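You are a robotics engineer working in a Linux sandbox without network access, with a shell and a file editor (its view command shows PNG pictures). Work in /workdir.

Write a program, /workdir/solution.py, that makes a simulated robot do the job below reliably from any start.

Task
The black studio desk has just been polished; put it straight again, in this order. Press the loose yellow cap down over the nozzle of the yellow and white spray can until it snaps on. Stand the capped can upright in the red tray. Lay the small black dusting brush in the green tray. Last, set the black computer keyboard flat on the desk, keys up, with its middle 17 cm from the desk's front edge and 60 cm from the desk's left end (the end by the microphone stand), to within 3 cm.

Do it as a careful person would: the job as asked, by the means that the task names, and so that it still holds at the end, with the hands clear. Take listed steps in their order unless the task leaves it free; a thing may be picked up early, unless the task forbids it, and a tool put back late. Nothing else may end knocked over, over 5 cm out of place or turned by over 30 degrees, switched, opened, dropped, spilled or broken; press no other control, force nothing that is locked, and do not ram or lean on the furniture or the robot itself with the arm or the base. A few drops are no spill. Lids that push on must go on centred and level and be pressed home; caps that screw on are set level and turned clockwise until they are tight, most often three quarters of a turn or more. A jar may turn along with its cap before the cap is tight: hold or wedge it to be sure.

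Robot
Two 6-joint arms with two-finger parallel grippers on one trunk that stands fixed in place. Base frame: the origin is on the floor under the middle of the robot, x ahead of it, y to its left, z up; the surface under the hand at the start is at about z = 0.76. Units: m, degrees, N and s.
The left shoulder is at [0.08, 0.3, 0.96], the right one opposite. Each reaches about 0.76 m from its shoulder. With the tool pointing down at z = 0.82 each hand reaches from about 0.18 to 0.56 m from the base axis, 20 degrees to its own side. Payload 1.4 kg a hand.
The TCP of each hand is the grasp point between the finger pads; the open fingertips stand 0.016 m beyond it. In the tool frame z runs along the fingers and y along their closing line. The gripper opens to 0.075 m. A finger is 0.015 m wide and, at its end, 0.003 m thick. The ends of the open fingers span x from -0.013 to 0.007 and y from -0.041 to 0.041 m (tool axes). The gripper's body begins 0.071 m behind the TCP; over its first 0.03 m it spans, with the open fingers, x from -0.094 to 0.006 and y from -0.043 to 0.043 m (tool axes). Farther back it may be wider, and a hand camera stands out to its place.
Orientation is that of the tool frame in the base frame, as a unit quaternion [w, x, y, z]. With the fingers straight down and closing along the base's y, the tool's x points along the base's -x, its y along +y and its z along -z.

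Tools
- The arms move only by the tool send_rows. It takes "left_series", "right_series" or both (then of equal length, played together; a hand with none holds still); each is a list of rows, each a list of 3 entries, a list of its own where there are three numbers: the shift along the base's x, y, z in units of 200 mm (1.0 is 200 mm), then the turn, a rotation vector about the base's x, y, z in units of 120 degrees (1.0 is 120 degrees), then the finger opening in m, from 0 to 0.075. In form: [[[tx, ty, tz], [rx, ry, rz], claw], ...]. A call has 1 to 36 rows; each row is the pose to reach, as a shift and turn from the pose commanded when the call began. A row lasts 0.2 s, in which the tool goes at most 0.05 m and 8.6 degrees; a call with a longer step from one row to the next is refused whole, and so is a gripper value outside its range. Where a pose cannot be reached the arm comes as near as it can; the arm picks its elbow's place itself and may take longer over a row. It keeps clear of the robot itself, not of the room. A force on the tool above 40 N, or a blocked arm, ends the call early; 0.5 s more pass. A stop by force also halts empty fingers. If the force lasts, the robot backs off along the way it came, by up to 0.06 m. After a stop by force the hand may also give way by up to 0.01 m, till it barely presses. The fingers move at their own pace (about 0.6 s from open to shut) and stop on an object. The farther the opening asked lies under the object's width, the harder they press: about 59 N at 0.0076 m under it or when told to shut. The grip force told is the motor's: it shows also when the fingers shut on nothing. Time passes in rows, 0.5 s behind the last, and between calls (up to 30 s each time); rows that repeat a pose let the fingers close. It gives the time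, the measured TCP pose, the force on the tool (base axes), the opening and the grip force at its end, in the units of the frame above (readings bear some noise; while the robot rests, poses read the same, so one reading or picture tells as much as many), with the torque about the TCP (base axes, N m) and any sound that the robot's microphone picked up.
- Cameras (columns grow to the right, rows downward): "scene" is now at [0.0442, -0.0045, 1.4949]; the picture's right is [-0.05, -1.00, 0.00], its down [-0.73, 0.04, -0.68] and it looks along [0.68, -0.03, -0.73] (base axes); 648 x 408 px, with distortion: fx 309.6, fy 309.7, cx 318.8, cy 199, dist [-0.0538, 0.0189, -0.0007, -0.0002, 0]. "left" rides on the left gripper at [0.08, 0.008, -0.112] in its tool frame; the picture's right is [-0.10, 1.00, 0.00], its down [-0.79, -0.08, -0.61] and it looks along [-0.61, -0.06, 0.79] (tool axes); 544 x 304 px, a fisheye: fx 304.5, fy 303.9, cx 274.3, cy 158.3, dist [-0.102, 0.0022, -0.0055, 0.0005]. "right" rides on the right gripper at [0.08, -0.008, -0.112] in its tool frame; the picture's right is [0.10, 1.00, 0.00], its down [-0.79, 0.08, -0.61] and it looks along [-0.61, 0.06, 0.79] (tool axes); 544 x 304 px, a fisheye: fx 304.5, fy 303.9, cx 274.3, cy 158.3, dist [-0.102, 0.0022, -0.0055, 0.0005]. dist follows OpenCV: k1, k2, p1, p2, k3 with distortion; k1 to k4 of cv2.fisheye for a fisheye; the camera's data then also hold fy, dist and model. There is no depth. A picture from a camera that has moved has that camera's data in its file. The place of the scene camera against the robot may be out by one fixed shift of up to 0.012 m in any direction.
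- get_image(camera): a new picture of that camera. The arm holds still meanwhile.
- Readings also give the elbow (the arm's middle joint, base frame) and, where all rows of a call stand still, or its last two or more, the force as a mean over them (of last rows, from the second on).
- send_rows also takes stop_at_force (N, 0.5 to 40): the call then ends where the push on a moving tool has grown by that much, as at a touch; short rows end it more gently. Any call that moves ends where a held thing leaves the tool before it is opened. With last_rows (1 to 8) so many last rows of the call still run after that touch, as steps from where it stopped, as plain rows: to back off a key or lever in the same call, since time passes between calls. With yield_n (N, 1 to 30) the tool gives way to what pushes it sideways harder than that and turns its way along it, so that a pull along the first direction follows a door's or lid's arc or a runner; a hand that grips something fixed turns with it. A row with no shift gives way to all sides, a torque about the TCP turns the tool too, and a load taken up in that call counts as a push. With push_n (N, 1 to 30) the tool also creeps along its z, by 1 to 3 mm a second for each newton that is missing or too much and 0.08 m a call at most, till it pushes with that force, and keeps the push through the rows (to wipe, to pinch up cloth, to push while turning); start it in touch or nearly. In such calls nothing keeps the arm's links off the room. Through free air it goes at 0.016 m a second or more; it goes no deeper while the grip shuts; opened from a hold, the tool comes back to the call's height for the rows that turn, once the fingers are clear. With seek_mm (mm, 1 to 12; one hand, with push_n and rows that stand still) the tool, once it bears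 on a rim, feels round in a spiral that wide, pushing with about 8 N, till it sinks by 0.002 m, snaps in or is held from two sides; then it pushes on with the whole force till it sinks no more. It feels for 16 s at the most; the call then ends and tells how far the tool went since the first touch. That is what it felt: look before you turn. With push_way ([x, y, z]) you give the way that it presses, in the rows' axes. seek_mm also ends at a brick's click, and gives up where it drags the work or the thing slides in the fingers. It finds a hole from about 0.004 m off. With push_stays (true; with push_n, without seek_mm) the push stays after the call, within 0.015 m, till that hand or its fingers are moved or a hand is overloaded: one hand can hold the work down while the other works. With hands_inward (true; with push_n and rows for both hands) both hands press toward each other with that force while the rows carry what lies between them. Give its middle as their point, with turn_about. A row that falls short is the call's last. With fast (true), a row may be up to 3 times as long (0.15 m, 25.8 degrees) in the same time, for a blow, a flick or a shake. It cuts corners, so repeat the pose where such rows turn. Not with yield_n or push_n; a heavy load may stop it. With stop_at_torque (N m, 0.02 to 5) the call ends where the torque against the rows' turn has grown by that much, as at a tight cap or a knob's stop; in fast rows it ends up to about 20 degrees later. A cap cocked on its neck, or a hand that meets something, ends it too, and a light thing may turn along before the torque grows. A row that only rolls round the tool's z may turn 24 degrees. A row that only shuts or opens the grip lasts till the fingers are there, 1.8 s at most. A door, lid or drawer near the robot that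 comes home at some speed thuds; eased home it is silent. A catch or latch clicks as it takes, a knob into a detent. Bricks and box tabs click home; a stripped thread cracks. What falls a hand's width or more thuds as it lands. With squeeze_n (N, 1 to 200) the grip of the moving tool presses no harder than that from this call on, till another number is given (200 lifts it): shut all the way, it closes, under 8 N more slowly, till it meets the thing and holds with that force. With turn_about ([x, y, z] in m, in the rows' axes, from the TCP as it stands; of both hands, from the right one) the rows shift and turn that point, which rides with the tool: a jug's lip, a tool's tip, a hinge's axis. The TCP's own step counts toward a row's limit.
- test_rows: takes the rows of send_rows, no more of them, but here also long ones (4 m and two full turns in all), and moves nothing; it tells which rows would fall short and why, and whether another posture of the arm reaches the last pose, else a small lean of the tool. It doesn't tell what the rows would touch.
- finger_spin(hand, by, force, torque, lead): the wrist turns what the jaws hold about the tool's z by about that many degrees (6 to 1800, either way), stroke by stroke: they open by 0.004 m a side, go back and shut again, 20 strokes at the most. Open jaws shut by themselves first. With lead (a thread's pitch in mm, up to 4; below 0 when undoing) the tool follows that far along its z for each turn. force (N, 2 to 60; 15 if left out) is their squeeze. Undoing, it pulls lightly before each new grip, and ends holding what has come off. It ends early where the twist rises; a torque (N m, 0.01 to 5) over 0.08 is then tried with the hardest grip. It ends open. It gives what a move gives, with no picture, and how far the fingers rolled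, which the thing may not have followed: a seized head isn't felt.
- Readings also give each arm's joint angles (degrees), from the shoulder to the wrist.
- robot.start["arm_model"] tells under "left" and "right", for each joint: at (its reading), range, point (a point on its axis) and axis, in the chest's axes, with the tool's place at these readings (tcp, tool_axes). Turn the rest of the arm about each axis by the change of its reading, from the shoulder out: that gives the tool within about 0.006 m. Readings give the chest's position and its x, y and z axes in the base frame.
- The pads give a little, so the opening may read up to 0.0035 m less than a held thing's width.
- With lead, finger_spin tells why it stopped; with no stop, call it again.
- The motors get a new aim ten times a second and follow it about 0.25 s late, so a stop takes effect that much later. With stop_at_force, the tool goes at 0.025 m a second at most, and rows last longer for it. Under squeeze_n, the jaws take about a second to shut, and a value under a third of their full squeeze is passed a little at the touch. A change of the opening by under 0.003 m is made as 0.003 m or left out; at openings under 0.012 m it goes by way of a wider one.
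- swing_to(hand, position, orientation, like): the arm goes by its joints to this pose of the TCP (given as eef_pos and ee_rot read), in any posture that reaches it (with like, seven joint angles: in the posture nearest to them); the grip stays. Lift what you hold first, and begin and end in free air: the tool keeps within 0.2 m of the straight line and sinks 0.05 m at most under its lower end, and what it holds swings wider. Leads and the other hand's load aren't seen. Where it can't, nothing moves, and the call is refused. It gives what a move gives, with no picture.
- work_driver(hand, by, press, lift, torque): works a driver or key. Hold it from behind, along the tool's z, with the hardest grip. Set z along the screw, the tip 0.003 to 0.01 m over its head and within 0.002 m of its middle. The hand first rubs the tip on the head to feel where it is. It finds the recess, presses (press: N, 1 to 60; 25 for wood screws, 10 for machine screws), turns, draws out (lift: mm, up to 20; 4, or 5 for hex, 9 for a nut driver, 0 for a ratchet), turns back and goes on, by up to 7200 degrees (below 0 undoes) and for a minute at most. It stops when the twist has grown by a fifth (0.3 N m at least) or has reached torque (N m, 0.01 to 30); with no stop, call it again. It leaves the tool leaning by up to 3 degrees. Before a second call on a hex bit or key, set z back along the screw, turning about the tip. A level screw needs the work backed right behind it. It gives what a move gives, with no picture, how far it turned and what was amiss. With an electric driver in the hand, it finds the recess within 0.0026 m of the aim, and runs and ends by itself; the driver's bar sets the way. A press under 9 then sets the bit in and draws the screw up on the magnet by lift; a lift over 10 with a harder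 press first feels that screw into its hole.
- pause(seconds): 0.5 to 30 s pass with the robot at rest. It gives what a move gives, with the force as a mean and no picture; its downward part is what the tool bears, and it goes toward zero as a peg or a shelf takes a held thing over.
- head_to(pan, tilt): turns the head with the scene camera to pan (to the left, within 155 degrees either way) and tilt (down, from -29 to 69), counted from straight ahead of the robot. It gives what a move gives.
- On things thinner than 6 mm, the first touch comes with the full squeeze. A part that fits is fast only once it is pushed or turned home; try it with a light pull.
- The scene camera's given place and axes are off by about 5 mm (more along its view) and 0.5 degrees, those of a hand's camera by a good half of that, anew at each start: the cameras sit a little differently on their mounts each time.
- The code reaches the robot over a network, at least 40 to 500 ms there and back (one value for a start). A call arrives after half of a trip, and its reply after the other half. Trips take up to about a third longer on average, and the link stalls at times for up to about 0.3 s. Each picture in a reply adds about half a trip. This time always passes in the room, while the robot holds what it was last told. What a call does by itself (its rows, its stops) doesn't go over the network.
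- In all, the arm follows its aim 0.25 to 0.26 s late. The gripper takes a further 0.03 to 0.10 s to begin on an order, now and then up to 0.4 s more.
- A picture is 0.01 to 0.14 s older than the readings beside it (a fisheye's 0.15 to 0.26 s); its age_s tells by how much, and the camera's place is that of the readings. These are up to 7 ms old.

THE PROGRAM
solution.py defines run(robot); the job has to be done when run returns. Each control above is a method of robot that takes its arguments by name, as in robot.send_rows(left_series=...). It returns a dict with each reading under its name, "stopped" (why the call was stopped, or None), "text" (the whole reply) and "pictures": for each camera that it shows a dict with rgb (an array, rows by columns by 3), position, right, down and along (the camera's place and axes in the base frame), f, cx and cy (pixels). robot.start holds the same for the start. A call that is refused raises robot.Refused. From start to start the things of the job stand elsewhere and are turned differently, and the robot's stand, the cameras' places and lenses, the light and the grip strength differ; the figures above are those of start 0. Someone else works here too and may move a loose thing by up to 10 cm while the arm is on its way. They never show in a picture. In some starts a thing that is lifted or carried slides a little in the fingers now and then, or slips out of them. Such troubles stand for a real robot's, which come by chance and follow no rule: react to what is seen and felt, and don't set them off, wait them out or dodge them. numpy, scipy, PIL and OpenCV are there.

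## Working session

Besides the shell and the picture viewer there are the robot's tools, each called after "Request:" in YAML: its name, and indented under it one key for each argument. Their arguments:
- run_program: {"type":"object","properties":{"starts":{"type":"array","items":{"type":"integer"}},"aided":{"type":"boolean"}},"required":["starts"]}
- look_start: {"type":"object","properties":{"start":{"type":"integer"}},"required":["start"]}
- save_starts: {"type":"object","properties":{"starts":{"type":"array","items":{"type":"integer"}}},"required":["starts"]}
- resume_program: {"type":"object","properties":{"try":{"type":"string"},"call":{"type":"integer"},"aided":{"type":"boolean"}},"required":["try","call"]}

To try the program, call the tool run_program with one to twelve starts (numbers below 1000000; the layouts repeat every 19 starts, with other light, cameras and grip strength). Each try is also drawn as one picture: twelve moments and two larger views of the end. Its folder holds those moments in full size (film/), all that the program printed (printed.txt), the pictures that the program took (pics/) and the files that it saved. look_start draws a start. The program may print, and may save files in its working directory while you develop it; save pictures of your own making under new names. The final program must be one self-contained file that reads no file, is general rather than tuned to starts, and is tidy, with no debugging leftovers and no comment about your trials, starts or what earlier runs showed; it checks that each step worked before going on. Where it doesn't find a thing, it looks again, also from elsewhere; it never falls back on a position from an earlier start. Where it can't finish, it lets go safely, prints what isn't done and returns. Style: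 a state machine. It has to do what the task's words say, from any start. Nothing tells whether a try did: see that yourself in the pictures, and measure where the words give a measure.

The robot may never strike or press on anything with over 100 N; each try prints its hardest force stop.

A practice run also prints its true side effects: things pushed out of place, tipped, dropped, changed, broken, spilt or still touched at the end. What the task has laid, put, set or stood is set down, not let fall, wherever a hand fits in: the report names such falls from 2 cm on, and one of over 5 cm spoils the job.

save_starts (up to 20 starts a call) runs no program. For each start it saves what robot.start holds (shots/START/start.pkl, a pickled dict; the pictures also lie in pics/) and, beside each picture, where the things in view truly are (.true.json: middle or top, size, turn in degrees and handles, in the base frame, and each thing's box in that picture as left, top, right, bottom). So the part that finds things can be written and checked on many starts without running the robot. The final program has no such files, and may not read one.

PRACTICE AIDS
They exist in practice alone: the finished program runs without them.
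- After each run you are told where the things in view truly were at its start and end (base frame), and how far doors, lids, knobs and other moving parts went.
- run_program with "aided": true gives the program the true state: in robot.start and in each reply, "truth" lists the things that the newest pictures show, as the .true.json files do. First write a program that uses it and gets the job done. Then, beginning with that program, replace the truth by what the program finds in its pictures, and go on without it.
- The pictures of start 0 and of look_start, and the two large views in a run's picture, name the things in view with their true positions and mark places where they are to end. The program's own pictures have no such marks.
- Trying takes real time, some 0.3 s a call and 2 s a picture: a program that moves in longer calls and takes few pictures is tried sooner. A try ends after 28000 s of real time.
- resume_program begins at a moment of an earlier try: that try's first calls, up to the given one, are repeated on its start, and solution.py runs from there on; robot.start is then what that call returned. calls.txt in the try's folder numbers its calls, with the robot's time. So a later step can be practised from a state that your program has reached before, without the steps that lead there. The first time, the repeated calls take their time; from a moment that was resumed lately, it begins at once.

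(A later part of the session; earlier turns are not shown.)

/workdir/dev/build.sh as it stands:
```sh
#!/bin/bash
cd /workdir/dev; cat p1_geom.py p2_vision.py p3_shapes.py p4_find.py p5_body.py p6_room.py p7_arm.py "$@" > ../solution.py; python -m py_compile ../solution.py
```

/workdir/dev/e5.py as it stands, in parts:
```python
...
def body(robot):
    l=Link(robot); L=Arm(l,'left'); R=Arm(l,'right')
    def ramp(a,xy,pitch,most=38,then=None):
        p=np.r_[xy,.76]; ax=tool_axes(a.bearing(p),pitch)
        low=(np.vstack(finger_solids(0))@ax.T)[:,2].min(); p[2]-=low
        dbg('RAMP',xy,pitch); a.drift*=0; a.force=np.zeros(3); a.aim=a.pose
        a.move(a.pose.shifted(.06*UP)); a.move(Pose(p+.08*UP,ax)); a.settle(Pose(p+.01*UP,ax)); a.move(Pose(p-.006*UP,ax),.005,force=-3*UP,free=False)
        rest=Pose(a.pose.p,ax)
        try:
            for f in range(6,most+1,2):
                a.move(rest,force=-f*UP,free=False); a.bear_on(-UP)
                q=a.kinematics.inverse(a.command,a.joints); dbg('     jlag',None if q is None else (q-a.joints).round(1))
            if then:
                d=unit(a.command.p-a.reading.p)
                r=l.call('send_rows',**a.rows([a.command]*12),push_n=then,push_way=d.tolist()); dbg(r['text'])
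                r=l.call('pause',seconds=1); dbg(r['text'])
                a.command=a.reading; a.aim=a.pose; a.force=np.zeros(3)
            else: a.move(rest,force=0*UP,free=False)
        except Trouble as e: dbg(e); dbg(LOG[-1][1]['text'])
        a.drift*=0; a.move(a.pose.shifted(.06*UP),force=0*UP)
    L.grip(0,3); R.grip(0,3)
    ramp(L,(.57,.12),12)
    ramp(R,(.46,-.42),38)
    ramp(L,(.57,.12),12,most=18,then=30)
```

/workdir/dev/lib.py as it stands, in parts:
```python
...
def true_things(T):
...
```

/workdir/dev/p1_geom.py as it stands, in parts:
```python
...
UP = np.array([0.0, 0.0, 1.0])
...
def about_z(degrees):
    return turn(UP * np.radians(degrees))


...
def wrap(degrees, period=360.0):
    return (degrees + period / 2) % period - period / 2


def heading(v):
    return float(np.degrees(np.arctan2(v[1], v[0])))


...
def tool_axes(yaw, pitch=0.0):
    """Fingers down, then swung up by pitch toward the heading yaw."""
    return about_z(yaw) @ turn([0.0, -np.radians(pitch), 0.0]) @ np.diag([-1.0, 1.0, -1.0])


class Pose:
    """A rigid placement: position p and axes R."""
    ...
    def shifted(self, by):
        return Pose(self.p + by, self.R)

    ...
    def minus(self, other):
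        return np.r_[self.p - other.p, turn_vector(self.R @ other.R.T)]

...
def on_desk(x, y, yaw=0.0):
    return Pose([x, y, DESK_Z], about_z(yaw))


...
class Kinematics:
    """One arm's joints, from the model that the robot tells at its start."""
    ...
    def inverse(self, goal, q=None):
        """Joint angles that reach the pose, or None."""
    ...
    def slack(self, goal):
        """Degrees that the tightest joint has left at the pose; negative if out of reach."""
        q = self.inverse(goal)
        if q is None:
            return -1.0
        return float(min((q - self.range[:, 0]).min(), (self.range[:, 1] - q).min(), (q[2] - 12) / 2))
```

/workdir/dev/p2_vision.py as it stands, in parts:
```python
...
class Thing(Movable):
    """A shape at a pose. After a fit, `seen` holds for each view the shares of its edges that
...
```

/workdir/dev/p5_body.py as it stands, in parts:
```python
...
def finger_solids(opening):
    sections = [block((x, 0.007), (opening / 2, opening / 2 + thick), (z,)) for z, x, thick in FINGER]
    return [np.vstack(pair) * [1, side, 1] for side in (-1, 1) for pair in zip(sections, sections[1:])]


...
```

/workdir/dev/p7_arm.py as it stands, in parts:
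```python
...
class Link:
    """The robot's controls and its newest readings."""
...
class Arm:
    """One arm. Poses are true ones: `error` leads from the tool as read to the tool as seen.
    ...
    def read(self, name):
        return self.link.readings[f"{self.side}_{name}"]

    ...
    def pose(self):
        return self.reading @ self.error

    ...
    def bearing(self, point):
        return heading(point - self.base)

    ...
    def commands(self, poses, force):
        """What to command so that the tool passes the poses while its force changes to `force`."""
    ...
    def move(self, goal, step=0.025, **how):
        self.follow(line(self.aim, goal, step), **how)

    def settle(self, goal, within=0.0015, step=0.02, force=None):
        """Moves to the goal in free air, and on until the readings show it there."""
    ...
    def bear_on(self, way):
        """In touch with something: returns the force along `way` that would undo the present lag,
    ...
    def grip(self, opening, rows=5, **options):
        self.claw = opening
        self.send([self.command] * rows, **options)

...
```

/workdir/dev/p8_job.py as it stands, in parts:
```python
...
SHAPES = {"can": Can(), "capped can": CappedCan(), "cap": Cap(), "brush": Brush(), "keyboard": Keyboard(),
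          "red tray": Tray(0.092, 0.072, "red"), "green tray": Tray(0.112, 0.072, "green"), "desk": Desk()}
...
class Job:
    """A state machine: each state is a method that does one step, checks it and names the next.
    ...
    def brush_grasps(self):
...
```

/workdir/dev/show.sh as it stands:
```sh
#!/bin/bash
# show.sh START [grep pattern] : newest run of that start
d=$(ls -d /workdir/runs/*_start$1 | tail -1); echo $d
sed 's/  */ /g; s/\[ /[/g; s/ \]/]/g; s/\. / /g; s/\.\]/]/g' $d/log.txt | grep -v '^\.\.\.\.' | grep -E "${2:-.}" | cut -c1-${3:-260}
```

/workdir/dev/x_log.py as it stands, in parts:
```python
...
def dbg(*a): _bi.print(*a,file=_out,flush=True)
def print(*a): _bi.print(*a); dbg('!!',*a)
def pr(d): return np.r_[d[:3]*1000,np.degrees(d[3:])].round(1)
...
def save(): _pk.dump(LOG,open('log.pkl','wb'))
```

```bash
cd /workdir/dev; sed -i 's/ramp(L,(.57,.12),12)/ramp(L,(.57,.12),16)/; s/ramp(L,(.57,.12),12,most=18/ramp(L,(.57,.12),16,most=18/' e5.py; python - <<'E'
from lib import *
st=pickle.load(open('/workdir/shots/0/start.pkl','rb'))
K=Kinematics(st['arm_model']['left'],np.array(st['chest position'])); base=K.points[0]*[1,1,0]
for pitch in (12,16,20):
  for z in (.776,.856):
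    p=np.array([.57,.12,z]); print(pitch,z,K.slack(Pose(p,tool_axes(heading(p-base),pitch))))
E
./build.sh x_log.py e5.py
```

```text
12 0.776 -1.0
12 0.856 -1.0
16 0.776 15.151409115633736
16 0.856 3.8586751620615445
20 0.776 21.42391606219478
20 0.856 15.683865127464887
```

Request:
run_program:
  starts: [0]

```text
start 0: the program crashed; ended at 49 s after 40 calls; force stops 0; side effects: none; picture: runs/015_start0/film.png
truly, at the start (base frame, m): furniture polish can middle [0.547, -0.022, 0.857], turned 81.0 degrees; reject tray top [0.53, -0.13, 0.763], turned -90.0 degrees; dusting brush middle [0.413, -0.145, 0.777], turned -149.0 degrees; tested tray top [0.48, -0.25, 0.763], turned 0.0 degrees; computer keyboard middle [0.418, 0.46, 0.768], turned -91.0 degrees; studio desk middle [0.71, -0.522, 0.384], turned -90.0 degrees; keypad five key middle [0.406, 0.297, 0.784], slid to -0.0 (shut 0.0, open 0.004); keypad two key middle [0.387, 0.297, 0.784], slid to -0.0 (shut 0.0, open 0.004); keypad six key middle [0.405, 0.278, 0.784], slid to -0.0 (shut 0.0, open 0.004); keypad four key middle [0.406, 0.315, 0.784], slid to -0.0 (shut 0.0, open 0.004); keypad three key middle [0.387, 0.278, 0.784], slid to -0.0 (shut 0.0, open 0.004); keypad one key middle [0.387, 0.315, 0.784], slid to -0.0 (shut 0.0, open 0.004); keypad eight key middle [0.424, 0.296, 0.784], slid to -0.0 (shut 0.0, open 0.004); keypad zero key middle [0.368, 0.306, 0.784], slid to -0.0 (shut 0.0, open 0.004); keypad nine key middle [0.424, 0.278, 0.784], slid to -0.0 (shut 0.0, open 0.004); keypad seven key middle [0.425, 0.315, 0.784], slid to -0.0 (shut 0.0, open 0.004)
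truly, at the end (base frame, m): furniture polish can middle [0.547, -0.022, 0.857], turned 81.0 degrees; reject tray top [0.53, -0.13, 0.763], turned -90.0 degrees; dusting brush middle [0.413, -0.145, 0.777], turned -149.0 degrees; tested tray top [0.48, -0.25, 0.763], turned 0.0 degrees; computer keyboard middle [0.418, 0.46, 0.768], turned -91.0 degrees; studio desk middle [0.71, -0.522, 0.384], turned -90.0 degrees; microfiber cloth middle [0.425, -0.451, 0.763], its own corners [[0.319, -0.353, 0.763], [0.327, -0.551, 0.763], [0.524, -0.544, 0.766], [0.518, -0.348, 0.763]], 100% lying open; charging lead middle [0.657, 0.074, 0.773]; usb hub plug middle [0.674, 0.056, 0.878], turned -90.0 degrees; metronome rod middle [0.56, -0.525, 0.877], turned to 0.0 degrees (shut 0.0, open 22.0); metronome weight middle [0.56, -0.525, 0.902], slid to 0.04 (shut 0.0, open 0.075); metronome middle [0.599, -0.525, 0.86], turned -90.0 degrees; keypad minus key middle [0.442, 0.259, 0.784], slid to -0.0 (shut 0.0, open 0.004); tested tray middle [0.48, -0.25, 0.772], turned 0.0 degrees; keypad star key middle [0.443, 0.277, 0.784], slid to -0.0 (shut 0.0, open 0.004); keypad plus key middle [0.414, 0.259, 0.784], slid to -0.0 (shut 0.0, open 0.004)
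truly, parts that move: keypad five key slides from 0 (shut) to 4 (open) mm: -0 at the start, -0 to -0 on the way, -0 at the end; keypad two key slides from 0 (shut) to 4 (open) mm: -0 at the start, -0 to -0 on the way, -0 at the end; keypad six key slides from 0 (shut) to 4 (open) mm: -0 at the start, -0 to -0 on the way, -0 at the end; keypad four key slides from 0 (shut) to 4 (open) mm: -0 at the start, -0 to -0 on the way, -0 at the end; keypad three key slides from 0 (shut) to 4 (open) mm: -0 at the start, -0 to -0 on the way, -0 at the end; keypad one key slides from 0 (shut) to 4 (open) mm: -0 at the start, -0 to -0 on the way, -0 at the end; keypad eight key slides from 0 (shut) to 4 (open) mm: -0 at the start, -0 to -0 on the way, -0 at the end; keypad zero key slides from 0 (shut) to 4 (open) mm: -0 at the start, -0 to -0 on the way, -0 at the end
Traceback (most recent call last):
  File "solution.py", line 1121, in run
    try: body(robot)
         ~~~~^^^^^^^
  File "solution.py", line 1146, in body
    ramp(L,(.57,.12),16,most=18,then=30)
    ~~~~^^^^^^^^^^^^^^^^^^^^^^^^^^^^^^^^
  File "solution.py", line 1129, in ramp
    a.move(a.pose.shifted(.06*UP)); a.move(Pose(p+.08*UP,ax)); a.settle(Pose(p+.01*UP,ax)); a.move(Pose(p-.006*UP,ax),.005,force=-3*UP,free=False)
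    ~~~~~~^^^^^^^^^^^^^^^^^^^^^^^^
  File "solution.py", line 1022, in move
    self.follow(line(self.aim, goal, step), **how)
    ~~~~~~~~~~~^^^^^^^^^^^^^^^^^^^^^^^^^^^^^^^^^^^
  File "solution.py", line 1113, in _f
    try: return _follow(self,poses,force,free)
                ~~~~~~~^^^^^^^^^^^^^^^^^^^^^^^
  File "solution.py", line 1003, in follow
    commands = self.commands(poses, force)
  File "solution.py", line 965, in commands
    raise Trouble(f"the {self.side} arm cannot reach")
<run_path>.Trouble: the left arm cannot reach
```

```bash
cd /workdir/dev; ./show.sh 0 'RAMP|lag|stop|blocked|push|ft_force|eef_pos|\*\*' 220 | grep -v 'right_\|F \[-0 -0 -\(6\|8\|10\|12\|14\)\]' | tail -80
```

```text
/workdir/runs/015_start0
RAMP (0.57, 0.12) 16
 jlag [0.1 1.7 0.5 1.3 -0.2 0.3]
 jlag [0.2 3.2 1 1.3 -0.2 0.2]
 jlag [0.1 3.8 1.6 1.4 -0.2 0.3]
 jlag [0.2 3.5 1.9 1.5 -0.2 0.2]
 jlag [0 3.8 3.1 1.2 -0.4 0.2]
 14 l [565 120 777] miss [1.7 0.4 2.4 -0.1 -0.2 0.1] F [-0 -0 -16] ft [3.5, -0.8, 12.0] lag [69.5 9.9] w0.0
 jlag [0.2 4.8 3.4 1.7 -0.4 0.1]
 15 l [565 122 776] miss [1.9 -1.1 3.3 -0.2 -0.6 -0.1] F [-0 -0 -18] ft [-6.4, 2.1, 13.7] lag [76.9 11] w0.0
 jlag [-0 5.3 3.6 2.1 -0.3 0.1]
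 16 l [565 120 776] miss [2.1 0 3.4 -0.1 -0.2 0.1] F [-0 -0 -20] ft [3.1, -0.7, 15.9] lag [86.2 12.5] w0.0
 jlag [0.1 6.7 2.7 3.1 -0.3 0.1]
 17 l [565 122 774] miss [2.3 -1.2 5 -0.3 -0.8 -0.1] F [-0 -0 -22] ft [2.8, -2.1, 20.2] lag [104.1 14.7] w0.0
 jlag [-0 7.7 4.1 2.9 -0.3 0.1]
 18 l [564 120 774] miss [3.3 0 5.1 -0.3 -0.7 0] F [-0 -0 -24] ft [2.7, 0.6, 20.8] lag [105.7 15.2] w0.0
 jlag [0.1 7.8 4.1 3.4 -0.4 0.1]
 19 l [564 122 774] miss [3.1 -1.7 5.5 -0.3 -0.9 -0.1] F [-0 -0 -26] ft [-2.9, 0.1, 21.1] lag [113.5 16.4] w0.0
 jlag [-0 8.4 4.5 3.6 -0.4 0]
 20 l [562 122 772] miss [4.8 -1.6 7.1 -0.2 -0.9 -0.1] F [-0 -0 -28] ft [2.6, -1.5, 24.1] lag [120.4 17.5] w0.0
 jlag [0.2 9.6 3.5 4.6 -0.4 0]
 ** 21 stopped in row 2 (left hand): the arm was blocked (hand on something outside); the commanded pose is now the measured one []
the left arm stopped: stopped in row 2 (left hand): the arm was blocked (hand on something outside); the commanded pose is now the measured one
left_eef_pos: [0.5667, 0.1213, 0.7797]
left_ft_force: [-5.3, 0.9, 1.5]
stops so far: 1
stopped in row 2 (left hand): the arm was blocked (hand on something outside); the commanded pose is now the measured one
RAMP (0.46, -0.42) 38
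 jlag [-0.1 2.3 0.7 3.7 0.1 -0.1]
 jlag [-0.1 2.7 1.8 4.6 0.1 -0.2]
 jlag [-0 2.9 2.2 5.7 0.3 -0.2]
 jlag [0 3.6 2.3 7.3 0.4 -0.2]
 jlag [-0 4 2.5 8 0.6 -0.2]
 34 r [460 -419 774] miss [2.8 -2.1 2.8 -0.5 -0.4 -0.1] F [-0 -0 -16] ft [-0.3, -0.2, 16.4] lag [95.6 17.3] w0.0
 jlag [-0.2 4.6 3.2 9.4 0.7 -0.3]
 35 r [459 -419 774] miss [3.3 -1.6 3 -0.5 -0.7 -0.1] F [-0 -0 -18] ft [0.1, 0.0, 16.9] lag [102.4 18.9] w0.0
 jlag [-0.1 5.1 3 10.7 0.8 -0.4]
 36 r [458 -419 773] miss [4.3 -1.4 3.7 -0.5 -1.1 -0.1] F [-0 -0 -20] ft [0.1, -0.4, 17.8] lag [113 20.8] w0.0
 jlag [0 5.7 3.3 11.8 1.1 -0.3]
 37 r [457 -418 772] miss [5.2 -2.8 5.1 -0.6 -1.4 -0.2] F [-0 -0 -22] ft [-2.4, 0.4, 21.8] lag [122.9 22.6] w0.0
 jlag [-0.1 6.1 3.8 12.7 1.2 -0.4]
 38 r [456 -418 770] miss [6.8 -2.6 6.8 -0.7 -1.6 -0.1] F [-0 -0 -24] ft [-0.9, 0.0, 22.5] lag [132.6 24.5] w0.0
 jlag [-0.1 6.5 4.2 13.7 1.3 -0.3]
 ** 39 stopped in row 2 (right hand): the arm was blocked; the commanded pose is now the measured one []
the right arm stopped: stopped in row 2 (right hand): the arm was blocked; the commanded pose is now the measured one
left_eef_pos: [0.5615, 0.1221, 0.8286]
left_ft_force: [2.2, -0.3, 0.1]
stops so far: 2
stopped in row 2 (right hand): the arm was blocked; the commanded pose is now the measured one
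RAMP (0.57, 0.12) 16
```

```bash
cd /workdir/dev; python - <<'E'
s=open('e5.py').read()
s=s.replace("a.move(a.pose.shifted(.06*UP)); a.move(Pose(p+.08*UP,ax))","a.move(Pose(p+.06*UP,ax))")
s=s.replace("a.drift*=0; a.move(a.pose.shifted(.06*UP),force=0*UP)","a.drift*=0; a.move(Pose(p+.05*UP,ax),force=0*UP)")
s=s[:s.index("    ramp(L,(.57,.12),16)")]+"""    ramp(L,(.57,.12),16,most=20,then=30)
    ramp(L,(.57,.12),16,most=24,then=30)
    ramp(R,(.46,-.37),38,most=20,then=30)
"""
s=s.replace("dbg('     jlag',None if q is None else (q-a.joints).round(1))","pass")
open('e5.py','w').write(s)
E
./build.sh x_log.py e5.py
```

```text
(no output)
```

Request:
run_program:
  starts: [0]

```text
start 0: the program ran to its end; ended at 65 s after 50 calls; force stops 0; side effects: none; picture: runs/016_start0/film.png
truly, at the start (base frame, m): furniture polish can middle [0.547, -0.022, 0.857], turned 81.0 degrees; reject tray top [0.53, -0.13, 0.763], turned -90.0 degrees; dusting brush middle [0.413, -0.145, 0.777], turned -149.0 degrees; tested tray top [0.48, -0.25, 0.763], turned 0.0 degrees; computer keyboard middle [0.418, 0.46, 0.768], turned -91.0 degrees; studio desk middle [0.71, -0.522, 0.384], turned -90.0 degrees; keypad five key middle [0.406, 0.297, 0.784], slid to -0.0 (shut 0.0, open 0.004); keypad two key middle [0.387, 0.297, 0.784], slid to -0.0 (shut 0.0, open 0.004); keypad six key middle [0.405, 0.278, 0.784], slid to -0.0 (shut 0.0, open 0.004); keypad four key middle [0.406, 0.315, 0.784], slid to -0.0 (shut 0.0, open 0.004); keypad three key middle [0.387, 0.278, 0.784], slid to -0.0 (shut 0.0, open 0.004); keypad one key middle [0.387, 0.315, 0.784], slid to -0.0 (shut 0.0, open 0.004); keypad eight key middle [0.424, 0.296, 0.784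], slid to -0.0 (shut 0.0, open 0.004); keypad zero key middle [0.368, 0.306, 0.784], slid to -0.0 (shut 0.0, open 0.004); keypad nine key middle [0.424, 0.278, 0.784], slid to -0.0 (shut 0.0, open 0.004); keypad seven key middle [0.425, 0.315, 0.784], slid to -0.0 (shut 0.0, open 0.004)
truly, at the end (base frame, m): furniture polish can middle [0.547, -0.022, 0.857], turned 81.0 degrees; reject tray top [0.53, -0.13, 0.763], turned -90.0 degrees; dusting brush middle [0.413, -0.145, 0.777], turned -149.0 degrees; tested tray top [0.48, -0.25, 0.763], turned 0.0 degrees; computer keyboard middle [0.418, 0.46, 0.768], turned -91.0 degrees; studio desk middle [0.71, -0.522, 0.384], turned -90.0 degrees; microfiber cloth middle [0.42, -0.451, 0.763], its own corners [[0.313, -0.355, 0.763], [0.323, -0.552, 0.763], [0.521, -0.544, 0.766], [0.511, -0.347, 0.763]], 100% lying open; charging lead middle [0.657, 0.074, 0.773]; tested tray middle [0.48, -0.25, 0.772], turned 0.0 degrees; usb hub plug middle [0.674, 0.056, 0.878], turned -90.0 degrees; keypad minus key middle [0.442, 0.259, 0.784], slid to -0.0 (shut 0.0, open 0.004); wireless mouse middle [0.62, -0.3, 0.779], turned -90.0 degrees; keypad star key middle [0.443, 0.277, 0.784], slid to -0.0 (shut 0.0, open 0.004); keypad plus key middle [0.414, 0.259, 0.784], slid to -0.0 (shut 0.0, open 0.004); metronome rod middle [0.56, -0.525, 0.877], turned to 0.0 degrees (shut 0.0, open 22.0); keypad nine key middle [0.424, 0.278, 0.784], slid to -0.0 (shut 0.0, open 0.004)
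truly, parts that move: keypad five key slides from 0 (shut) to 4 (open) mm: -0 at the start, -0 to -0 on the way, -0 at the end; keypad two key slides from 0 (shut) to 4 (open) mm: -0 at the start, -0 to -0 on the way, -0 at the end; keypad six key slides from 0 (shut) to 4 (open) mm: -0 at the start, -0 to -0 on the way, -0 at the end; keypad four key slides from 0 (shut) to 4 (open) mm: -0 at the start, -0 to -0 on the way, -0 at the end; keypad three key slides from 0 (shut) to 4 (open) mm: -0 at the start, -0 to -0 on the way, -0 at the end; keypad one key slides from 0 (shut) to 4 (open) mm: -0 at the start, -0 to -0 on the way, -0 at the end; keypad eight key slides from 0 (shut) to 4 (open) mm: -0 at the start, -0 to -0 on the way, -0 at the end; keypad zero key slides from 0 (shut) to 4 (open) mm: -0 at the start, -0 to -0 on the way, -0 at the end
```

```bash
cd /workdir/dev; ./show.sh 0 . 300 | grep -v 'elbow\|angles\|chest\|head\|_rot\|grip_w\|grasp_f\|F \[-0 -0 -\(3\|6\|8\|10\|12\|14\|16\)\]' | tail -80
```

```text
right_ft_force: [-0.4, -0.2, -0.6]
right_mean force: [-0.08, 0.07, -0.07]
right_ft_torque: [0.01, 0.01, -0.01]
left joints allow a turn about the tool's z of: [120.0, -120.0]
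stops so far: 1
stopped in row 12 (left hand): the arm was blocked (hand on something outside); the commanded pose is now the measured one
time_s: 23.0
left_eef_pos: [0.5683, 0.1207, 0.7809]
left_ft_force: [-2.8, 0.6, 4.4]
left_mean force: [-2.9, 1.33, 3.69]
left_ft_torque: [0.0, -0.01, 0.01]
right_eef_pos: [0.3976, -0.2993, 0.8843]
right_ft_force: [0.1, -0.3, -0.9]
right_mean force: [0.15, -0.09, -0.01]
right_ft_torque: [0.0, 0.01, 0.02]
stops so far: 1
 17 l [561 124 811] miss [9.1 -3.9 16.1 -0.8 -2.1 -0.1] w0.0
RAMP (0.57, 0.12) 16
 18 l [564 122 824] miss [6 -1.7 13.5 -0.5 -1.5 0.3] w0.0
 19 l [572 119 789] miss [-2.2 1.2 -2.1 0.1 -0.1 -0.2] w0.0
 20 l [570 120 781] miss [0.3 0.1 6.3 0 -0.2 0.1] w0.0
 21 l [565 122 782] miss [5.1 -1.8 5.5 -0.3 -0.9 0] w0.0
 22 l [571 120 789] miss [-0.6 -0.3 -1.8 0.1 0.2 -0] w0.0
 30 l [570 120 776] miss [0.2 -0.9 2.6 -0 -0.4 -0.1] F [-0 -0 -18] ft [5.7, -2.2, 15.7] lag [63.2 9.4] w0.0
 31 l [569 119 775] miss [1.1 0.6 3.6 -0.1 -0.2 0.1] F [-0 -0 -20] ft [3.1, -0.8, 17.7] lag [73.8 10.7] w0.0
 32 l [569 120 775] miss [1.4 -1.1 4 -0.2 -0.7 -0.1] F [-0 -0 -22] ft [-3.7, 0.8, 18.7] lag [82 12.1] w0.0
 33 l [569 119 774] miss [1.9 0.5 4.7 -0.1 -0.6 0.1] F [-0 -0 -24] ft [-0.3, 0.1, 20.1] lag [93 13.4] w0.0
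 ** 34 stopped in row 10 (left hand): the arm was blocked (hand on something outside); the commanded pose is now the measured one []
time_s: 43.5
left_eef_pos: [0.5682, 0.1192, 0.7803]
left_ft_force: [-12.2, 5.1, 3.1]
left_mean force: [3.36, -0.88, 25.52]
left_ft_torque: [-0.02, -0.04, 0.02]
right_eef_pos: [0.3976, -0.2993, 0.8843]
right_ft_force: [0.3, 0.1, 0.6]
right_mean force: [-0.02, 0.03, 0.14]
right_ft_torque: [-0.01, 0.0, -0.01]
left joints allow a turn about the tool's z of: [120.0, -120.0]
stops so far: 2
stopped in row 10 (left hand): the arm was blocked (hand on something outside); the commanded pose is now the measured one
time_s: 45.0
left_eef_pos: [0.5684, 0.1192, 0.7805]
left_ft_force: [-11.2, 5.1, 1.9]
left_mean force: [-11.74, 4.37, 2.61]
left_ft_torque: [-0.08, -0.03, 0.0]
right_eef_pos: [0.3976, -0.2993, 0.8843]
right_ft_force: [-0.3, 0.9, 1.0]
right_mean force: [0.19, -0.03, -0.09]
right_ft_torque: [0.0, 0.0, 0.02]
stops so far: 2
 36 l [562 123 813] miss [8 -2.6 14.4 -0.7 -2 0.1] w0.0
RAMP (0.46, -0.37) 38
 37 r [461 -369 839] miss [-0.8 -0.6 -1.9 0.2 0.4 -0.2] w0.0
 38 r [461 -370 788] miss [-0.6 -0.4 -1.3 -0 -0.2 -0] w0.0
 46 r [458 -369 773] miss [3.9 -2.2 3.4 -0.4 -0.7 -0.1] F [-0 -0 -18] ft [-0.3, 0.0, 17.8] lag [103.6 19.2] w0.0
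 47 r [456 -369 772] miss [5.8 -1.6 4.6 -0.5 -1.1 -0] F [-0 -0 -20] ft [0.5, 0.8, 18.9] lag [113 21.2] w0.0
 ** 48 stopped in row 12 (right hand): the arm was blocked; the commanded pose is now the measured one []
time_s: 62.5
left_eef_pos: [0.5649, 0.1219, 0.8158]
left_ft_force: [3.2, -0.9, 0.1]
left_mean force: [-8.27, 3.09, -0.19]
left_ft_torque: [0.02, 0.02, -0.01]
right_eef_pos: [0.4599, -0.3682, 0.775]
right_ft_force: [-3.1, 1.2, 2.8]
right_mean force: [-1.29, 2.21, 25.5]
right_ft_torque: [-0.13, -0.66, 0.0]
right joints allow a turn about the tool's z of: [120.0, -120.0]
stops so far: 3
stopped in row 12 (right hand): the arm was blocked; the commanded pose is now the measured one
time_s: 64.1
left_eef_pos: [0.5649, 0.122, 0.8156]
left_ft_force: [1.2, -1.2, -0.1]
left_mean force: [1.94, -1.11, 0.36]
left_ft_torque: [0.01, 0.03, -0.02]
right_eef_pos: [0.4606, -0.3685, 0.7753]
right_ft_force: [-2.8, 0.7, -0.1]
right_mean force: [-2.88, 0.5, 0.79]
right_ft_torque: [-0.02, -0.12, 0.03]
stops so far: 3
 50 r [446 -368 810] miss [14.4 -1.8 16.4 -0.8 -4.3 0.2] w0.0
```

```bash
cd /workdir/dev; ./show.sh 2 . 240 | head -30; ./show.sh 3 . 200 | sed -n '14,52p'; python rp.py 013_start2 19
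```

```text
/workdir/runs/013_start2
 1 r [359 -301 957] miss [1.3 1.3 3.3 0.3 -0.5 -0.1] w74.9
 2 l [360 300 957] miss [0.5 0.2 2.9 -0 -0.7 0.2] w74.9
== survey 3 t 3.3
 4 r [320 -449 1003] miss [-0.6 -0.7 -2.7 -0 0.4 0] w74.9
 6 l [59 560 1002] miss [1.1 0.2 -1.7 -0.6 -0.3 -0.2] w74.9
 13 r [309 -168 1020] miss [-1.5 -0.8 0.1 -0 -0.4 0.3] w74.9
 L 15 err [-5.1 -5.3 -0.5 -1.2 0.5 2.7] can [424 -180 760] 1.0/1.0 cap [409 -101 760] 1.0/1.0 red [540 -232 760] 0.0/0.9 gre [490 -351 760] 1.0/1.0 bru? [356 -366 760] 0.0/1.0 
 S {'desk': (323, 813, 0), 'keyboard': (386, 275, 0), 'can': (424, -180, 162), 'cap': (409, -101, 162), 'red tray': (540, -232, -90), 'green tray': (490, -351, 0), 'brush': (356, -366, 5)} off [0.105 -0.0624] spare -0.1076 -0.1284
== take_cap 16 t 20.7
 17 r [370 -68 836] miss [0.7 -0.8 -4.3 -0.7 0.1 -0.3] w74.9
 L 19 err [-4.6 1.1 1.9 -0.7 0.7 1.9] can [422 -182 760] 0.0/0.8 cap? [408 -101 760] 0.0/0.6 red? [540 -232 760] 0.0/0.0 gre [491 -350 760] 0.0/0.7 
!! take_cap: the cap is not where it should be
== back_off 20 t 26.3
== survey 20 t 26.3
!! survey: no clear way to the side
== back_off 20 t 26.3
== survey 20 t 26.3
!! survey: no clear way to the side
== back_off 20 t 26.3
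== survey 20 t 26.3
!! survey: no clear way to the side
== back_off 20 t 26.3
== survey 20 t 26.3
!! survey: no clear way to the side
== back_off 20 t 26.3
== survey 20 t 26.3
!! survey: no clear way to the side
== back_off 20 t 26.3
== survey 20 t 26.3
 L 22 err [0 2.9 -4.1 -0.1 0.1 -2.3] can [548 -52 760] 0.0/1.0 cap [454 -49 760] 0.0/1.0 red [584 -179 760] 0.0/1.0 gre [535 -297 760] 0.0/0.9 
 23 r [454 -50 789] miss [-0.1 1.6 0.3 0.2 0.2 0.2] w75.1
 L 25 err [-0 2.2 -4.3 -0.2 0 -2.3] can? [548 -52 760] 0.0/1.0 cap [454 -49 760] 1.0/1.0 red [584 -179 760] 0.0/1.0 gre [535 -297 760] 0.0/0.8 
 27 r [453 -50 826] miss [1.2 0.6 8.5 0.5 -0.7 -0.3] w52.0
 L 29 err [-0.7 1.2 -3.5 0 0 -1.9] cap [450 -53 797] 1.0/1.0 tilt 0.8 red [584 -180 760] 0.0/1.0 gre [535 -297 760] 0.0/0.8 inhand [19 -1.6 21.9]
== bring_cap 30 t 32.0
 31 r [495 -77 1005] miss [1.8 1.4 -6.9 -0.4 0.5 0.4] w52.0
 L 33 err [-1.9 2.8 -2.7 -0 -0.1 -2.2] can [548 -52 760] 1.0/1.0 cap [493 -79 976] 1.0/1.0 tilt 0.9 red [584 -179 760] 0.9/0.0 gre [534 -297 760] 1.0/0.0 bru [396 -324 760] 1.0/0.0 inhand [19.5 -1.7 2
 34 r [551 -48 1001] miss [-1.5 -0.6 -3.2 -0.3 0.3 -0.1] w52.0
 L 36 err [-2.8 3 -2.4 0.1 -0.5 -2.4] can [548 -52 760] 1.0/1.0 cap [550 -51 972] 1.0/1.0 tilt 0.4 red [584 -179 760] 0.9/0.0 gre? [534 -297 760] 1.0/0.0 inhand [20.1 -1.7 21.8]
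 37 r [548 -48 961] miss [1.7 -1 9 0.6 -0.9 -0.4] w55.4
 38 r [549 -51 965] miss [0.6 1.9 4.7 0.4 -0.5 0] w55.4
 39 r [550 -49 972] miss [-0 0.3 -1.6 -0.1 0.1 -0.2] w55.4
== seat_cap 40 t 41.8
 L 41 err [-1.3 1.7 -1.8 0 0.2 -2.4] can [548 -51 760] 1.0/1.0 cap [547 -54 940] 1.0/1.0 tilt 1.1 red [584 -180 760] 1.0/0.0 gre? [534 -297 760] 1.0/0.0 bru? [396 -324 760] 1.0/0.0 inhand [19.9 -1.6 2
 42 r [548 -49 962] miss [1.1 0.4 1.8 0.1 -0.3 0.3] w55.4
 43 r [549 -50 963] miss [0.3 1 1.4 0.1 -0.2 0] w55.4
 44 r [550 -48 966] miss [-1 -0.3 -2.4 -0.2 0.3 -0] w55.4
 45 r [549 -49 964] miss [0.1 0.6 0.1 -0 0.1 0] w55.4
 46 r [547 -49 954] miss [2.2 0.4 0.2 0.5 -0.4 0] F [-0 -0 -2] w55.4
 L 48 err [-2.8 0.9 -1.6 -0.1 0.1 -2.3] can [547 -52 760] 1.0/1.0 cap [545 -53 926] 0.9/1.0 tilt 1.2 red? [584 -180 760] 0.9/0.0 gre? [534 -297 760] 1.0/0.0 bru? [396 -324 760] 1.0/0.0 inhand [20.5 -1
== press_cap 49 t 47.5
 49 r [548 -50 954] miss [0.7 0.5 0.4 0.2 -0.1 0.1] F [-0 -0 -4] ft [5.3, 1.3, 4.3] lag [22.4 4.1] w55.4
 50 r [548 -50 954] miss [0.4 1 1.1 0.1 -0.3 0] F [-0 -0 -6] ft [3.5, 1.5, 6.5] lag [36 6.5] w55.4
 51 r [548 -50 953] miss [0.8 0.9 1.6 0.2 -0.1 0.2] F [-0 -0 -8] ft [4.0, 1.4, 7.2] lag [49.5 9.1] w55.4
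 52 r [547 -50 952] miss [1.5 0.7 2.6 0.3 -0.3 -0] F [-0 -0 -10] ft [-1.1, -0.9, 8.1] lag [63.8 11.7] w55.4
 53 r [547 -50 952] miss [1.5 0.8 3.1 0.5 -0.6 0] F [-0 -0 -12] ft [2.3, 0.7, 10.8] lag [77 14.1] w55.4
 54 r [546 -50 951] miss [2.6 1.1 3.8 0.6 -0.8 0] F [-0 -0 -14] ft [0.4, -0.2, 11.9] lag [86.3 16] w55.4
 55 r [546 -51 950] miss [2.7 1.6 4.6 0.6 -1 0.1] F [-0 -0 -16] ft [1.8, 0.1, 15.3] lag [98.7 18.2] w55.4
 56 r [546 -51 949] miss [3.1 1.4 5.6 0.5 -1 0.1] F [-0 -0 -18] ft [-0.9, -0.3, 15.4] lag [110.9 20.7] w55.4
 ** 57 stopped in row 2 (right hand): the arm was blocked; the commanded pose is now the measured one []
 57 r [552 -48 950] miss [0 0 0 0 0 0] w55.1
 58 r [551 -48 950] miss [1.2 0.1 0 0.1 -0.2 -0.1] w55.1
 60 r [515 -67 993] miss [3.6 1.1 3.7 0.5 -0.9 -0.3] w75.1
== survey 61 t 61.3
 62 r [317 -455 996] miss [3.2 4.7 3.9 0 -0.5 0.3] w75.1
 S {'desk': (348, 863, 0), 'keyboard': (476, 433, -1), 'can': (549, -52, 173), 'red tray': (588, -177, -88), 'green tray': (534, -295, 0), 'brush': (396, -322, 86)} off [0.0384 -0.1706] spare -0.1088 
== take_cap 67 t 69.7
 68 r [507 -63 1015] miss [8.2 -6.1 -7.6 -0.6 -0.3 -0.5] w75.1
```

View /workdir/pics/a.png

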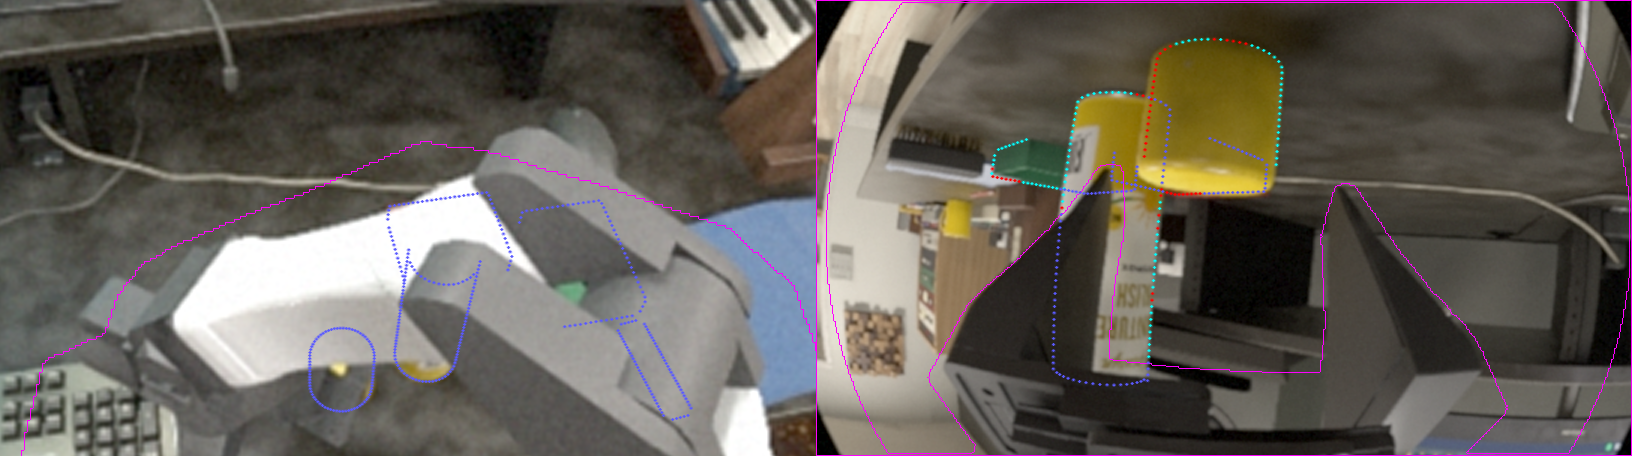

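```bash
cd /workdir/dev; cat > e5.py <<'E'
def run(robot):
    try: body(robot)
    finally: save()
def body(robot):
    l=Link(robot); L=Arm(l,'left')
    def ramp(a,xy,pitch,step=1):
        p=np.r_[xy,.76]; ax=tool_axes(a.bearing(p),pitch)
        low=(np.vstack(finger_solids(0))@ax.T)[:,2].min(); p[2]-=low
        a.drift*=0; a.force=np.zeros(3); a.aim=a.pose
        a.move(Pose(p+.05*UP,ax)); a.settle(Pose(p+.01*UP,ax)); a.move(Pose(p-.006*UP,ax),.005,force=-3*UP,free=False)
        rest=Pose(a.pose.p,ax); out=[]
        try:
            for f in [6,10,13]+list(range(15,40,step)):
                c=a.commands([rest],-f*UP)[0]; q=a.kinematics.inverse(c,a.joints); d=c.minus(a.reading)
                out.append((f,pr(d),round(np.linalg.norm(d[:3])*1000),None if q is None else (q-a.joints).round(1)[1:4],a.read('ft_force')))
                a.move(rest,force=-f*UP,free=False); a.bear_on(-UP)
            a.move(rest,force=0*UP,free=False); e='not blocked'
        except Trouble as t: e=str(t)[22:100]
        dbg('RAMP',xy,pitch,*out[-1],e)
        a.drift*=0; a.move(Pose(p+.05*UP,ax),force=0*UP)
    L.grip(0,3)
    for xy,pitch in (((.39,.12),0),((.42,.12),20),((.47,.12),5),((.47,.12),20),((.47,.12),35),((.57,.12),18),((.57,.12),35)):
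        ramp(L,xy,pitch)
E
./build.sh x_log.py e5.py
```

```text
(no output)
```

Request:
run_program:
  starts: [3]

```text
start 3: the program ran to its end; ended at 216 s after 204 calls; force stops 0; side effects: none; picture: runs/017_start3/film.png
truly, at the start (base frame, m): furniture polish can middle [0.544, -0.053, 0.857], turned 57.0 degrees; reject tray top [0.58, -0.18, 0.763], turned -90.0 degrees; dusting brush middle [0.394, -0.326, 0.777], turned -93.0 degrees; tested tray top [0.53, -0.3, 0.763], turned 0.0 degrees; computer keyboard middle [0.483, 0.425, 0.768], turned -91.0 degrees; studio desk middle [0.76, -0.572, 0.384], turned -90.0 degrees; right key middle [0.434, 0.304, 0.784], slid to -0.0 (shut 0.0, open 0.004); down key middle [0.434, 0.323, 0.784], slid to -0.0 (shut 0.0, open 0.004); keypad zero key middle [0.433, 0.271, 0.784], slid to -0.0 (shut 0.0, open 0.004); left key middle [0.434, 0.342, 0.784], slid to -0.0 (shut 0.0, open 0.004); keypad one key middle [0.452, 0.28, 0.784], slid to -0.0 (shut 0.0, open 0.004); up key middle [0.453, 0.323, 0.784], slid to -0.0 (shut 0.0, open 0.004); keypad two key middle [0.452, 0.262, 0.784], slid to -0.0 (shut 0.0, open 0.004); keypad period key middle [0.433, 0.243, 0.784], slid to -0.0 (shut 0.0, open 0.004); keypad four key middle [0.471, 0.28, 0.784], slid to -0.0 (shut 0.0, open 0.004); right control key middle [0.435, 0.367, 0.784], slid to -0.0 (shut 0.0, open 0.004)
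truly, at the end (base frame, m): furniture polish can middle [0.544, -0.053, 0.857], turned 57.0 degrees; reject tray top [0.58, -0.18, 0.763], turned -90.0 degrees; dusting brush middle [0.394, -0.326, 0.777], turned -93.0 degrees; tested tray top [0.53, -0.3, 0.763], turned 0.0 degrees; computer keyboard middle [0.483, 0.425, 0.768], turned -91.0 degrees; studio desk middle [0.76, -0.572, 0.384], turned -90.0 degrees; keypad minus key middle [0.507, 0.224, 0.784], slid to -0.0 (shut 0.0, open 0.004); keypad plus key middle [0.479, 0.224, 0.784], slid to -0.0 (shut 0.0, open 0.004); keypad star key middle [0.508, 0.242, 0.784], slid to -0.0 (shut 0.0, open 0.004); keypad nine key middle [0.489, 0.243, 0.784], slid to -0.0 (shut 0.0, open 0.004); keypad slash key middle [0.508, 0.261, 0.784], slid to -0.0 (shut 0.0, open 0.004); keypad six key middle [0.47, 0.243, 0.784], slid to -0.0 (shut 0.0, open 0.004); keypad eight key middle [0.489, 0.261, 0.784], slid to -0.0 (shut 0.0, open 0.004); keypad enter key middle [0.442, 0.225, 0.784], slid to -0.0 (shut 0.0, open 0.004); keypad three key middle [0.452, 0.243, 0.784], slid to -0.0 (shut 0.0, open 0.004); keypad five key middle [0.471, 0.262, 0.784], slid to -0.0 (shut 0.0, open 0.004)
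truly, parts that move: right key slides from 0 (shut) to 4 (open) mm: -0 at the start, -0 to -0 on the way, -0 at the end; down key slides from 0 (shut) to 4 (open) mm: -0 at the start, -0 to -0 on the way, -0 at the end; keypad zero key slides from 0 (shut) to 4 (open) mm: -0 at the start, -0 to -0 on the way, -0 at the end; left key slides from 0 (shut) to 4 (open) mm: -0 at the start, -0 to -0 on the way, -0 at the end; keypad one key slides from 0 (shut) to 4 (open) mm: -0 at the start, -0 to -0 on the way, -0 at the end; up key slides from 0 (shut) to 4 (open) mm: -0 at the start, -0 to -0 on the way, -0 at the end; keypad two key slides from 0 (shut) to 4 (open) mm: -0 at the start, -0 to -0 on the way, -0 at the end; keypad period key slides from 0 (shut) to 4 (open) mm: -0 at the start, -0 to -0 on the way, -0 at the end
```

```bash
cd /workdir/dev; ./show.sh 3 RAMP 300
```

```text
/workdir/runs/017_start3
RAMP (0.39, 0.12) 0 39 [-12.9 7.3 -73.9 0.9 1 -0.8] 75 [9 4 -11.6] [-1.5, -0.2, 34.7] not blocked
RAMP (0.42, 0.12) 20 39 [-99.8 55.6 -67.4 11.4 19.8 0.3] 133 [9.9 5.9 7] [-2.2, 0.9, 34.6] not blocked
RAMP (0.47, 0.12) 5 38 [-41.9 19.9 -91.5 3.9 7.7 -0.2] 103 [10.1 5.1 -6.7] [-2.0, 2.1, 32.7] stopped in row 2 (left hand): the arm was blocked (hand on something outside);
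RAMP (0.47, 0.12) 20 37 [-101.3 45.2 -69.7 8.8 20.8 0.4] 131 [8.7 5.8 8.1] [0.3, 0.6, 32.8] stopped in row 2 (left hand): the arm was blocked (hand on something outside);
RAMP (0.47, 0.12) 35 33 [-135 62.8 -73.2 12.5 27.6 0] 166 [7.7 6.4 16.3] [-2.7, 1.1, 31.5] stopped in row 2 (left hand): the arm was blocked (hand on something outside);
RAMP (0.57, 0.12) 18 28 [-69.8 28.6 -95.5 5.7 13.6 0.2] 122 [7.5 8.2 -1] [-3.8, 2.0, 27.5] stopped in row 1 (left hand): the arm was blocked (hand on something outside);
RAMP (0.57, 0.12) 35 24 [-103.1 39.2 -93.9 7.9 21.9 0.3] 145 [8.3 4.7 10.2] [-4.0, 1.8, 25.6] stopped in row 2 (left hand): the arm was blocked (hand on something outside);
```

```bash
cd /workdir/dev; ./show.sh 4 'L |==|!!' 230 | tail -12 | head -8; cat t36.py t37.py; python - <<'E'
import sys; sys.argv=['','013_start4']
from rp import *
print([s[0] for s in S])
E
```

```text
== take_brush 158 t 205.3
 L 162 err [1.1 3.3 -3 -2.2 -0.6 1.3] can [486 -229 760] 1.0/1.0 red [482 -229 760] 1.0/0.9 gre [433 -346 760] 0.0/1.0 bru! [300 -258 760] 0.0/0.2 
!! take_brush: the brush is not where it should be
== back_off 163 t 213.5
== survey 163 t 213.5
== take_brush 169 t 223.2
 L 173 err [1.1 3.4 -2.6 -2.3 -0.8 1.3] can [487 -229 760] 0.9/1.0 red [483 -229 760] 0.9/1.0 gre [434 -346 760] 0.0/1.0 bru! [300 -257 760] 0.0/0.2 
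!! take_brush: the brush is not where it should be
from lib import *
L=pickle.load(open(glob.glob('/workdir/runs/012*')[0]+'/log.pkl','rb'))
st=L[0][1]; K=Kinematics(st['arm_model']['right'],np.array(st['chest position']))
print(K.range.T, K.points.round(3))
ST=np.array([80,80,80,10,10,10.])
for i in range(44,56):
    t,r=L[i]
    if t!='send_rows': continue
    q=np.array(r['right_joint angles'])[K.keep]; tool,pts,J=K.forward(q)
    print(i,q,r['right_ft_force'],r['right_ft_torque'],r['time_s'])
F=np.array([0,0,-20.]); dq=J[:3].T@F/ST; print('dq',np.degrees(dq),'dx',pr(K.forward(q+np.degrees(dq))[0].minus(tool)))
print(L[55][1]['text'])
print(sed:=open(glob.glob('/workdir/runs/012*')[0]+'/calls.txt').read().split('\n')[54][:600])
from lib import *
L=pickle.load(open(glob.glob('/workdir/runs/013_start1')[0]+'/log.pkl','rb'))
for i in (186,187,221,222):
    r=L[i][1]; T=tool_of(r,'left')
    print(i,T.p,T.R.T.round(2).tolist(),r['left_joint angles'],r['left_ft_force'],r['left_ft_torque'], 'lowest',T.apply(hand_skin(0.0))[:,2].min())
[15, 19, 24, 27, 31, 35, 39, 43, 51, 62, 65, 70, 73, 76, 79, 96, 107, 118, 129, 140, 151, 162, 173]
```

```bash
cd /workdir/dev; cat > t41.py <<'E'
from lib import *
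exec(open('p7_arm.py').read()); exec(open('p8_job.py').read())
class R: pass
def job_of(s):
    r=R(); r.start=pickle.load(open(f'/workdir/shots/{s}/start.pkl','rb')); j=Job(r)
    T=json.load(open(glob.glob(f'/workdir/shots/{s}/pics/*scene*.true.json')[0]))['things']; t=true_things(T)
    c=t['corner']; t.setdefault('cap',on_desk(c.p[0]+.1,c.p[1]-.905))
    for k,n in dict(corner='desk',red='red tray',green='green tray',can='can',cap='cap',brush='brush',keyboard='keyboard').items():
        p=t[k]
        if k=='keyboard': p=Pose(p.p,about_z(p.yaw+90))
        j.room.things[n]=Thing(SHAPES[n],p)
    return j
if __name__=='__main__':
  for s in range(19):
    j=job_of(s); j.room.things.pop('cap'); j.room.things['can']=Thing(SHAPES['capped can'],j.room['red tray'].pose)
    o=j.brush_grasps(); b=j.room['brush'].pose
    best={}
    for c,p in o:
        pitch=round(np.degrees(np.arccos(-p[2].R[2,2])),-1); best[pitch]=min(best.get(pitch,999),round(c-0.4*abs(pitch-10)))
    print(s,b.p[:2],round(wrap(b.yaw-j.right.bearing(b.p),180)),best)
E
python t41.py; python rp.py 013_start4 162h
```

```text
0 [ 0.413 -0.145] 7 {np.float64(20.0): 10, np.float64(30.0): 4, np.float64(40.0): 3}
1 [ 0.336 -0.289] 39 {np.float64(0.0): 3, np.float64(10.0): 5, np.float64(20.0): 6, np.float64(30.0): 5, np.float64(40.0): 5}
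2 [ 0.349 -0.367] 18 {np.float64(0.0): 2, np.float64(10.0): 4, np.float64(20.0): 5, np.float64(30.0): 4, np.float64(40.0): 4}
3 [ 0.394 -0.326] -89 {np.float64(0.0): 6, np.float64(10.0): 7, np.float64(20.0): 8, np.float64(30.0): 8, np.float64(40.0): 28}
4 [ 0.295 -0.258] -59 {np.float64(10.0): 6, np.float64(0.0): 4, np.float64(20.0): 7, np.float64(30.0): 6, np.float64(40.0): 6}
5 [ 0.334 -0.142] -59 {np.float64(10.0): 12, np.float64(20.0): 7, np.float64(30.0): 6, np.float64(40.0): 6}
6 [ 0.316 -0.153] -50 {np.float64(0.0): 19, np.float64(10.0): 5, np.float64(20.0): 6, np.float64(30.0): 6, np.float64(40.0): 5}
7 [ 0.423 -0.168] -12 {np.float64(0.0): 2, np.float64(10.0): 4, np.float64(20.0): 4, np.float64(30.0): 4, np.float64(40.0): 3}
8 [ 0.309 -0.257] 33 {np.float64(0.0): 3, np.float64(10.0): 5, np.float64(20.0): 5, np.float64(30.0): 5, np.float64(40.0): 4}
9 [ 0.404 -0.182] -71 {np.float64(0.0): 6, np.float64(10.0): 7, np.float64(20.0): 7, np.float64(30.0): 7, np.float64(40.0): 6}
10 [ 0.352 -0.282] 19 {np.float64(0.0): 2, np.float64(10.0): 4, np.float64(20.0): 5, np.float64(30.0): 5, np.float64(40.0): 4}
11 [ 0.379 -0.218] -77 {np.float64(0.0): 5, np.float64(10.0): 7, np.float64(20.0): 8, np.float64(30.0): 7, np.float64(40.0): 7}
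12 [ 0.382 -0.099] 16 {np.float64(0.0): 2, np.float64(10.0): 4, np.float64(20.0): 4, np.float64(30.0): 4, np.float64(40.0): 3}
13 [ 0.334 -0.192] 68 {np.float64(0.0): 5, np.float64(10.0): 6, np.float64(20.0): 7, np.float64(30.0): 7, np.float64(40.0): 6}
14 [ 0.339 -0.297] 36 {np.float64(0.0): 3, np.float64(10.0): 5, np.float64(20.0): 5, np.float64(30.0): 5, np.float64(40.0): 4}
15 [ 0.297 -0.229] 20 {np.float64(0.0): 3, np.float64(10.0): 4, np.float64(20.0): 5, np.float64(30.0): 5, np.float64(40.0): 4}
16 [ 0.368 -0.14 ] -20 {np.float64(20.0): 11, np.float64(30.0): 5, np.float64(40.0): 4}
17 [ 0.487 -0.17 ] 77 {np.float64(0.0): 19, np.float64(10.0): 19, np.float64(20.0): 19, np.float64(30.0): 19, np.float64(40.0): 19}
18 [ 0.398 -0.26 ] -28 {np.float64(0.0): 21, np.float64(10.0): 10, np.float64(20.0): 5, np.float64(30.0): 5, np.float64(40.0): 6}
```

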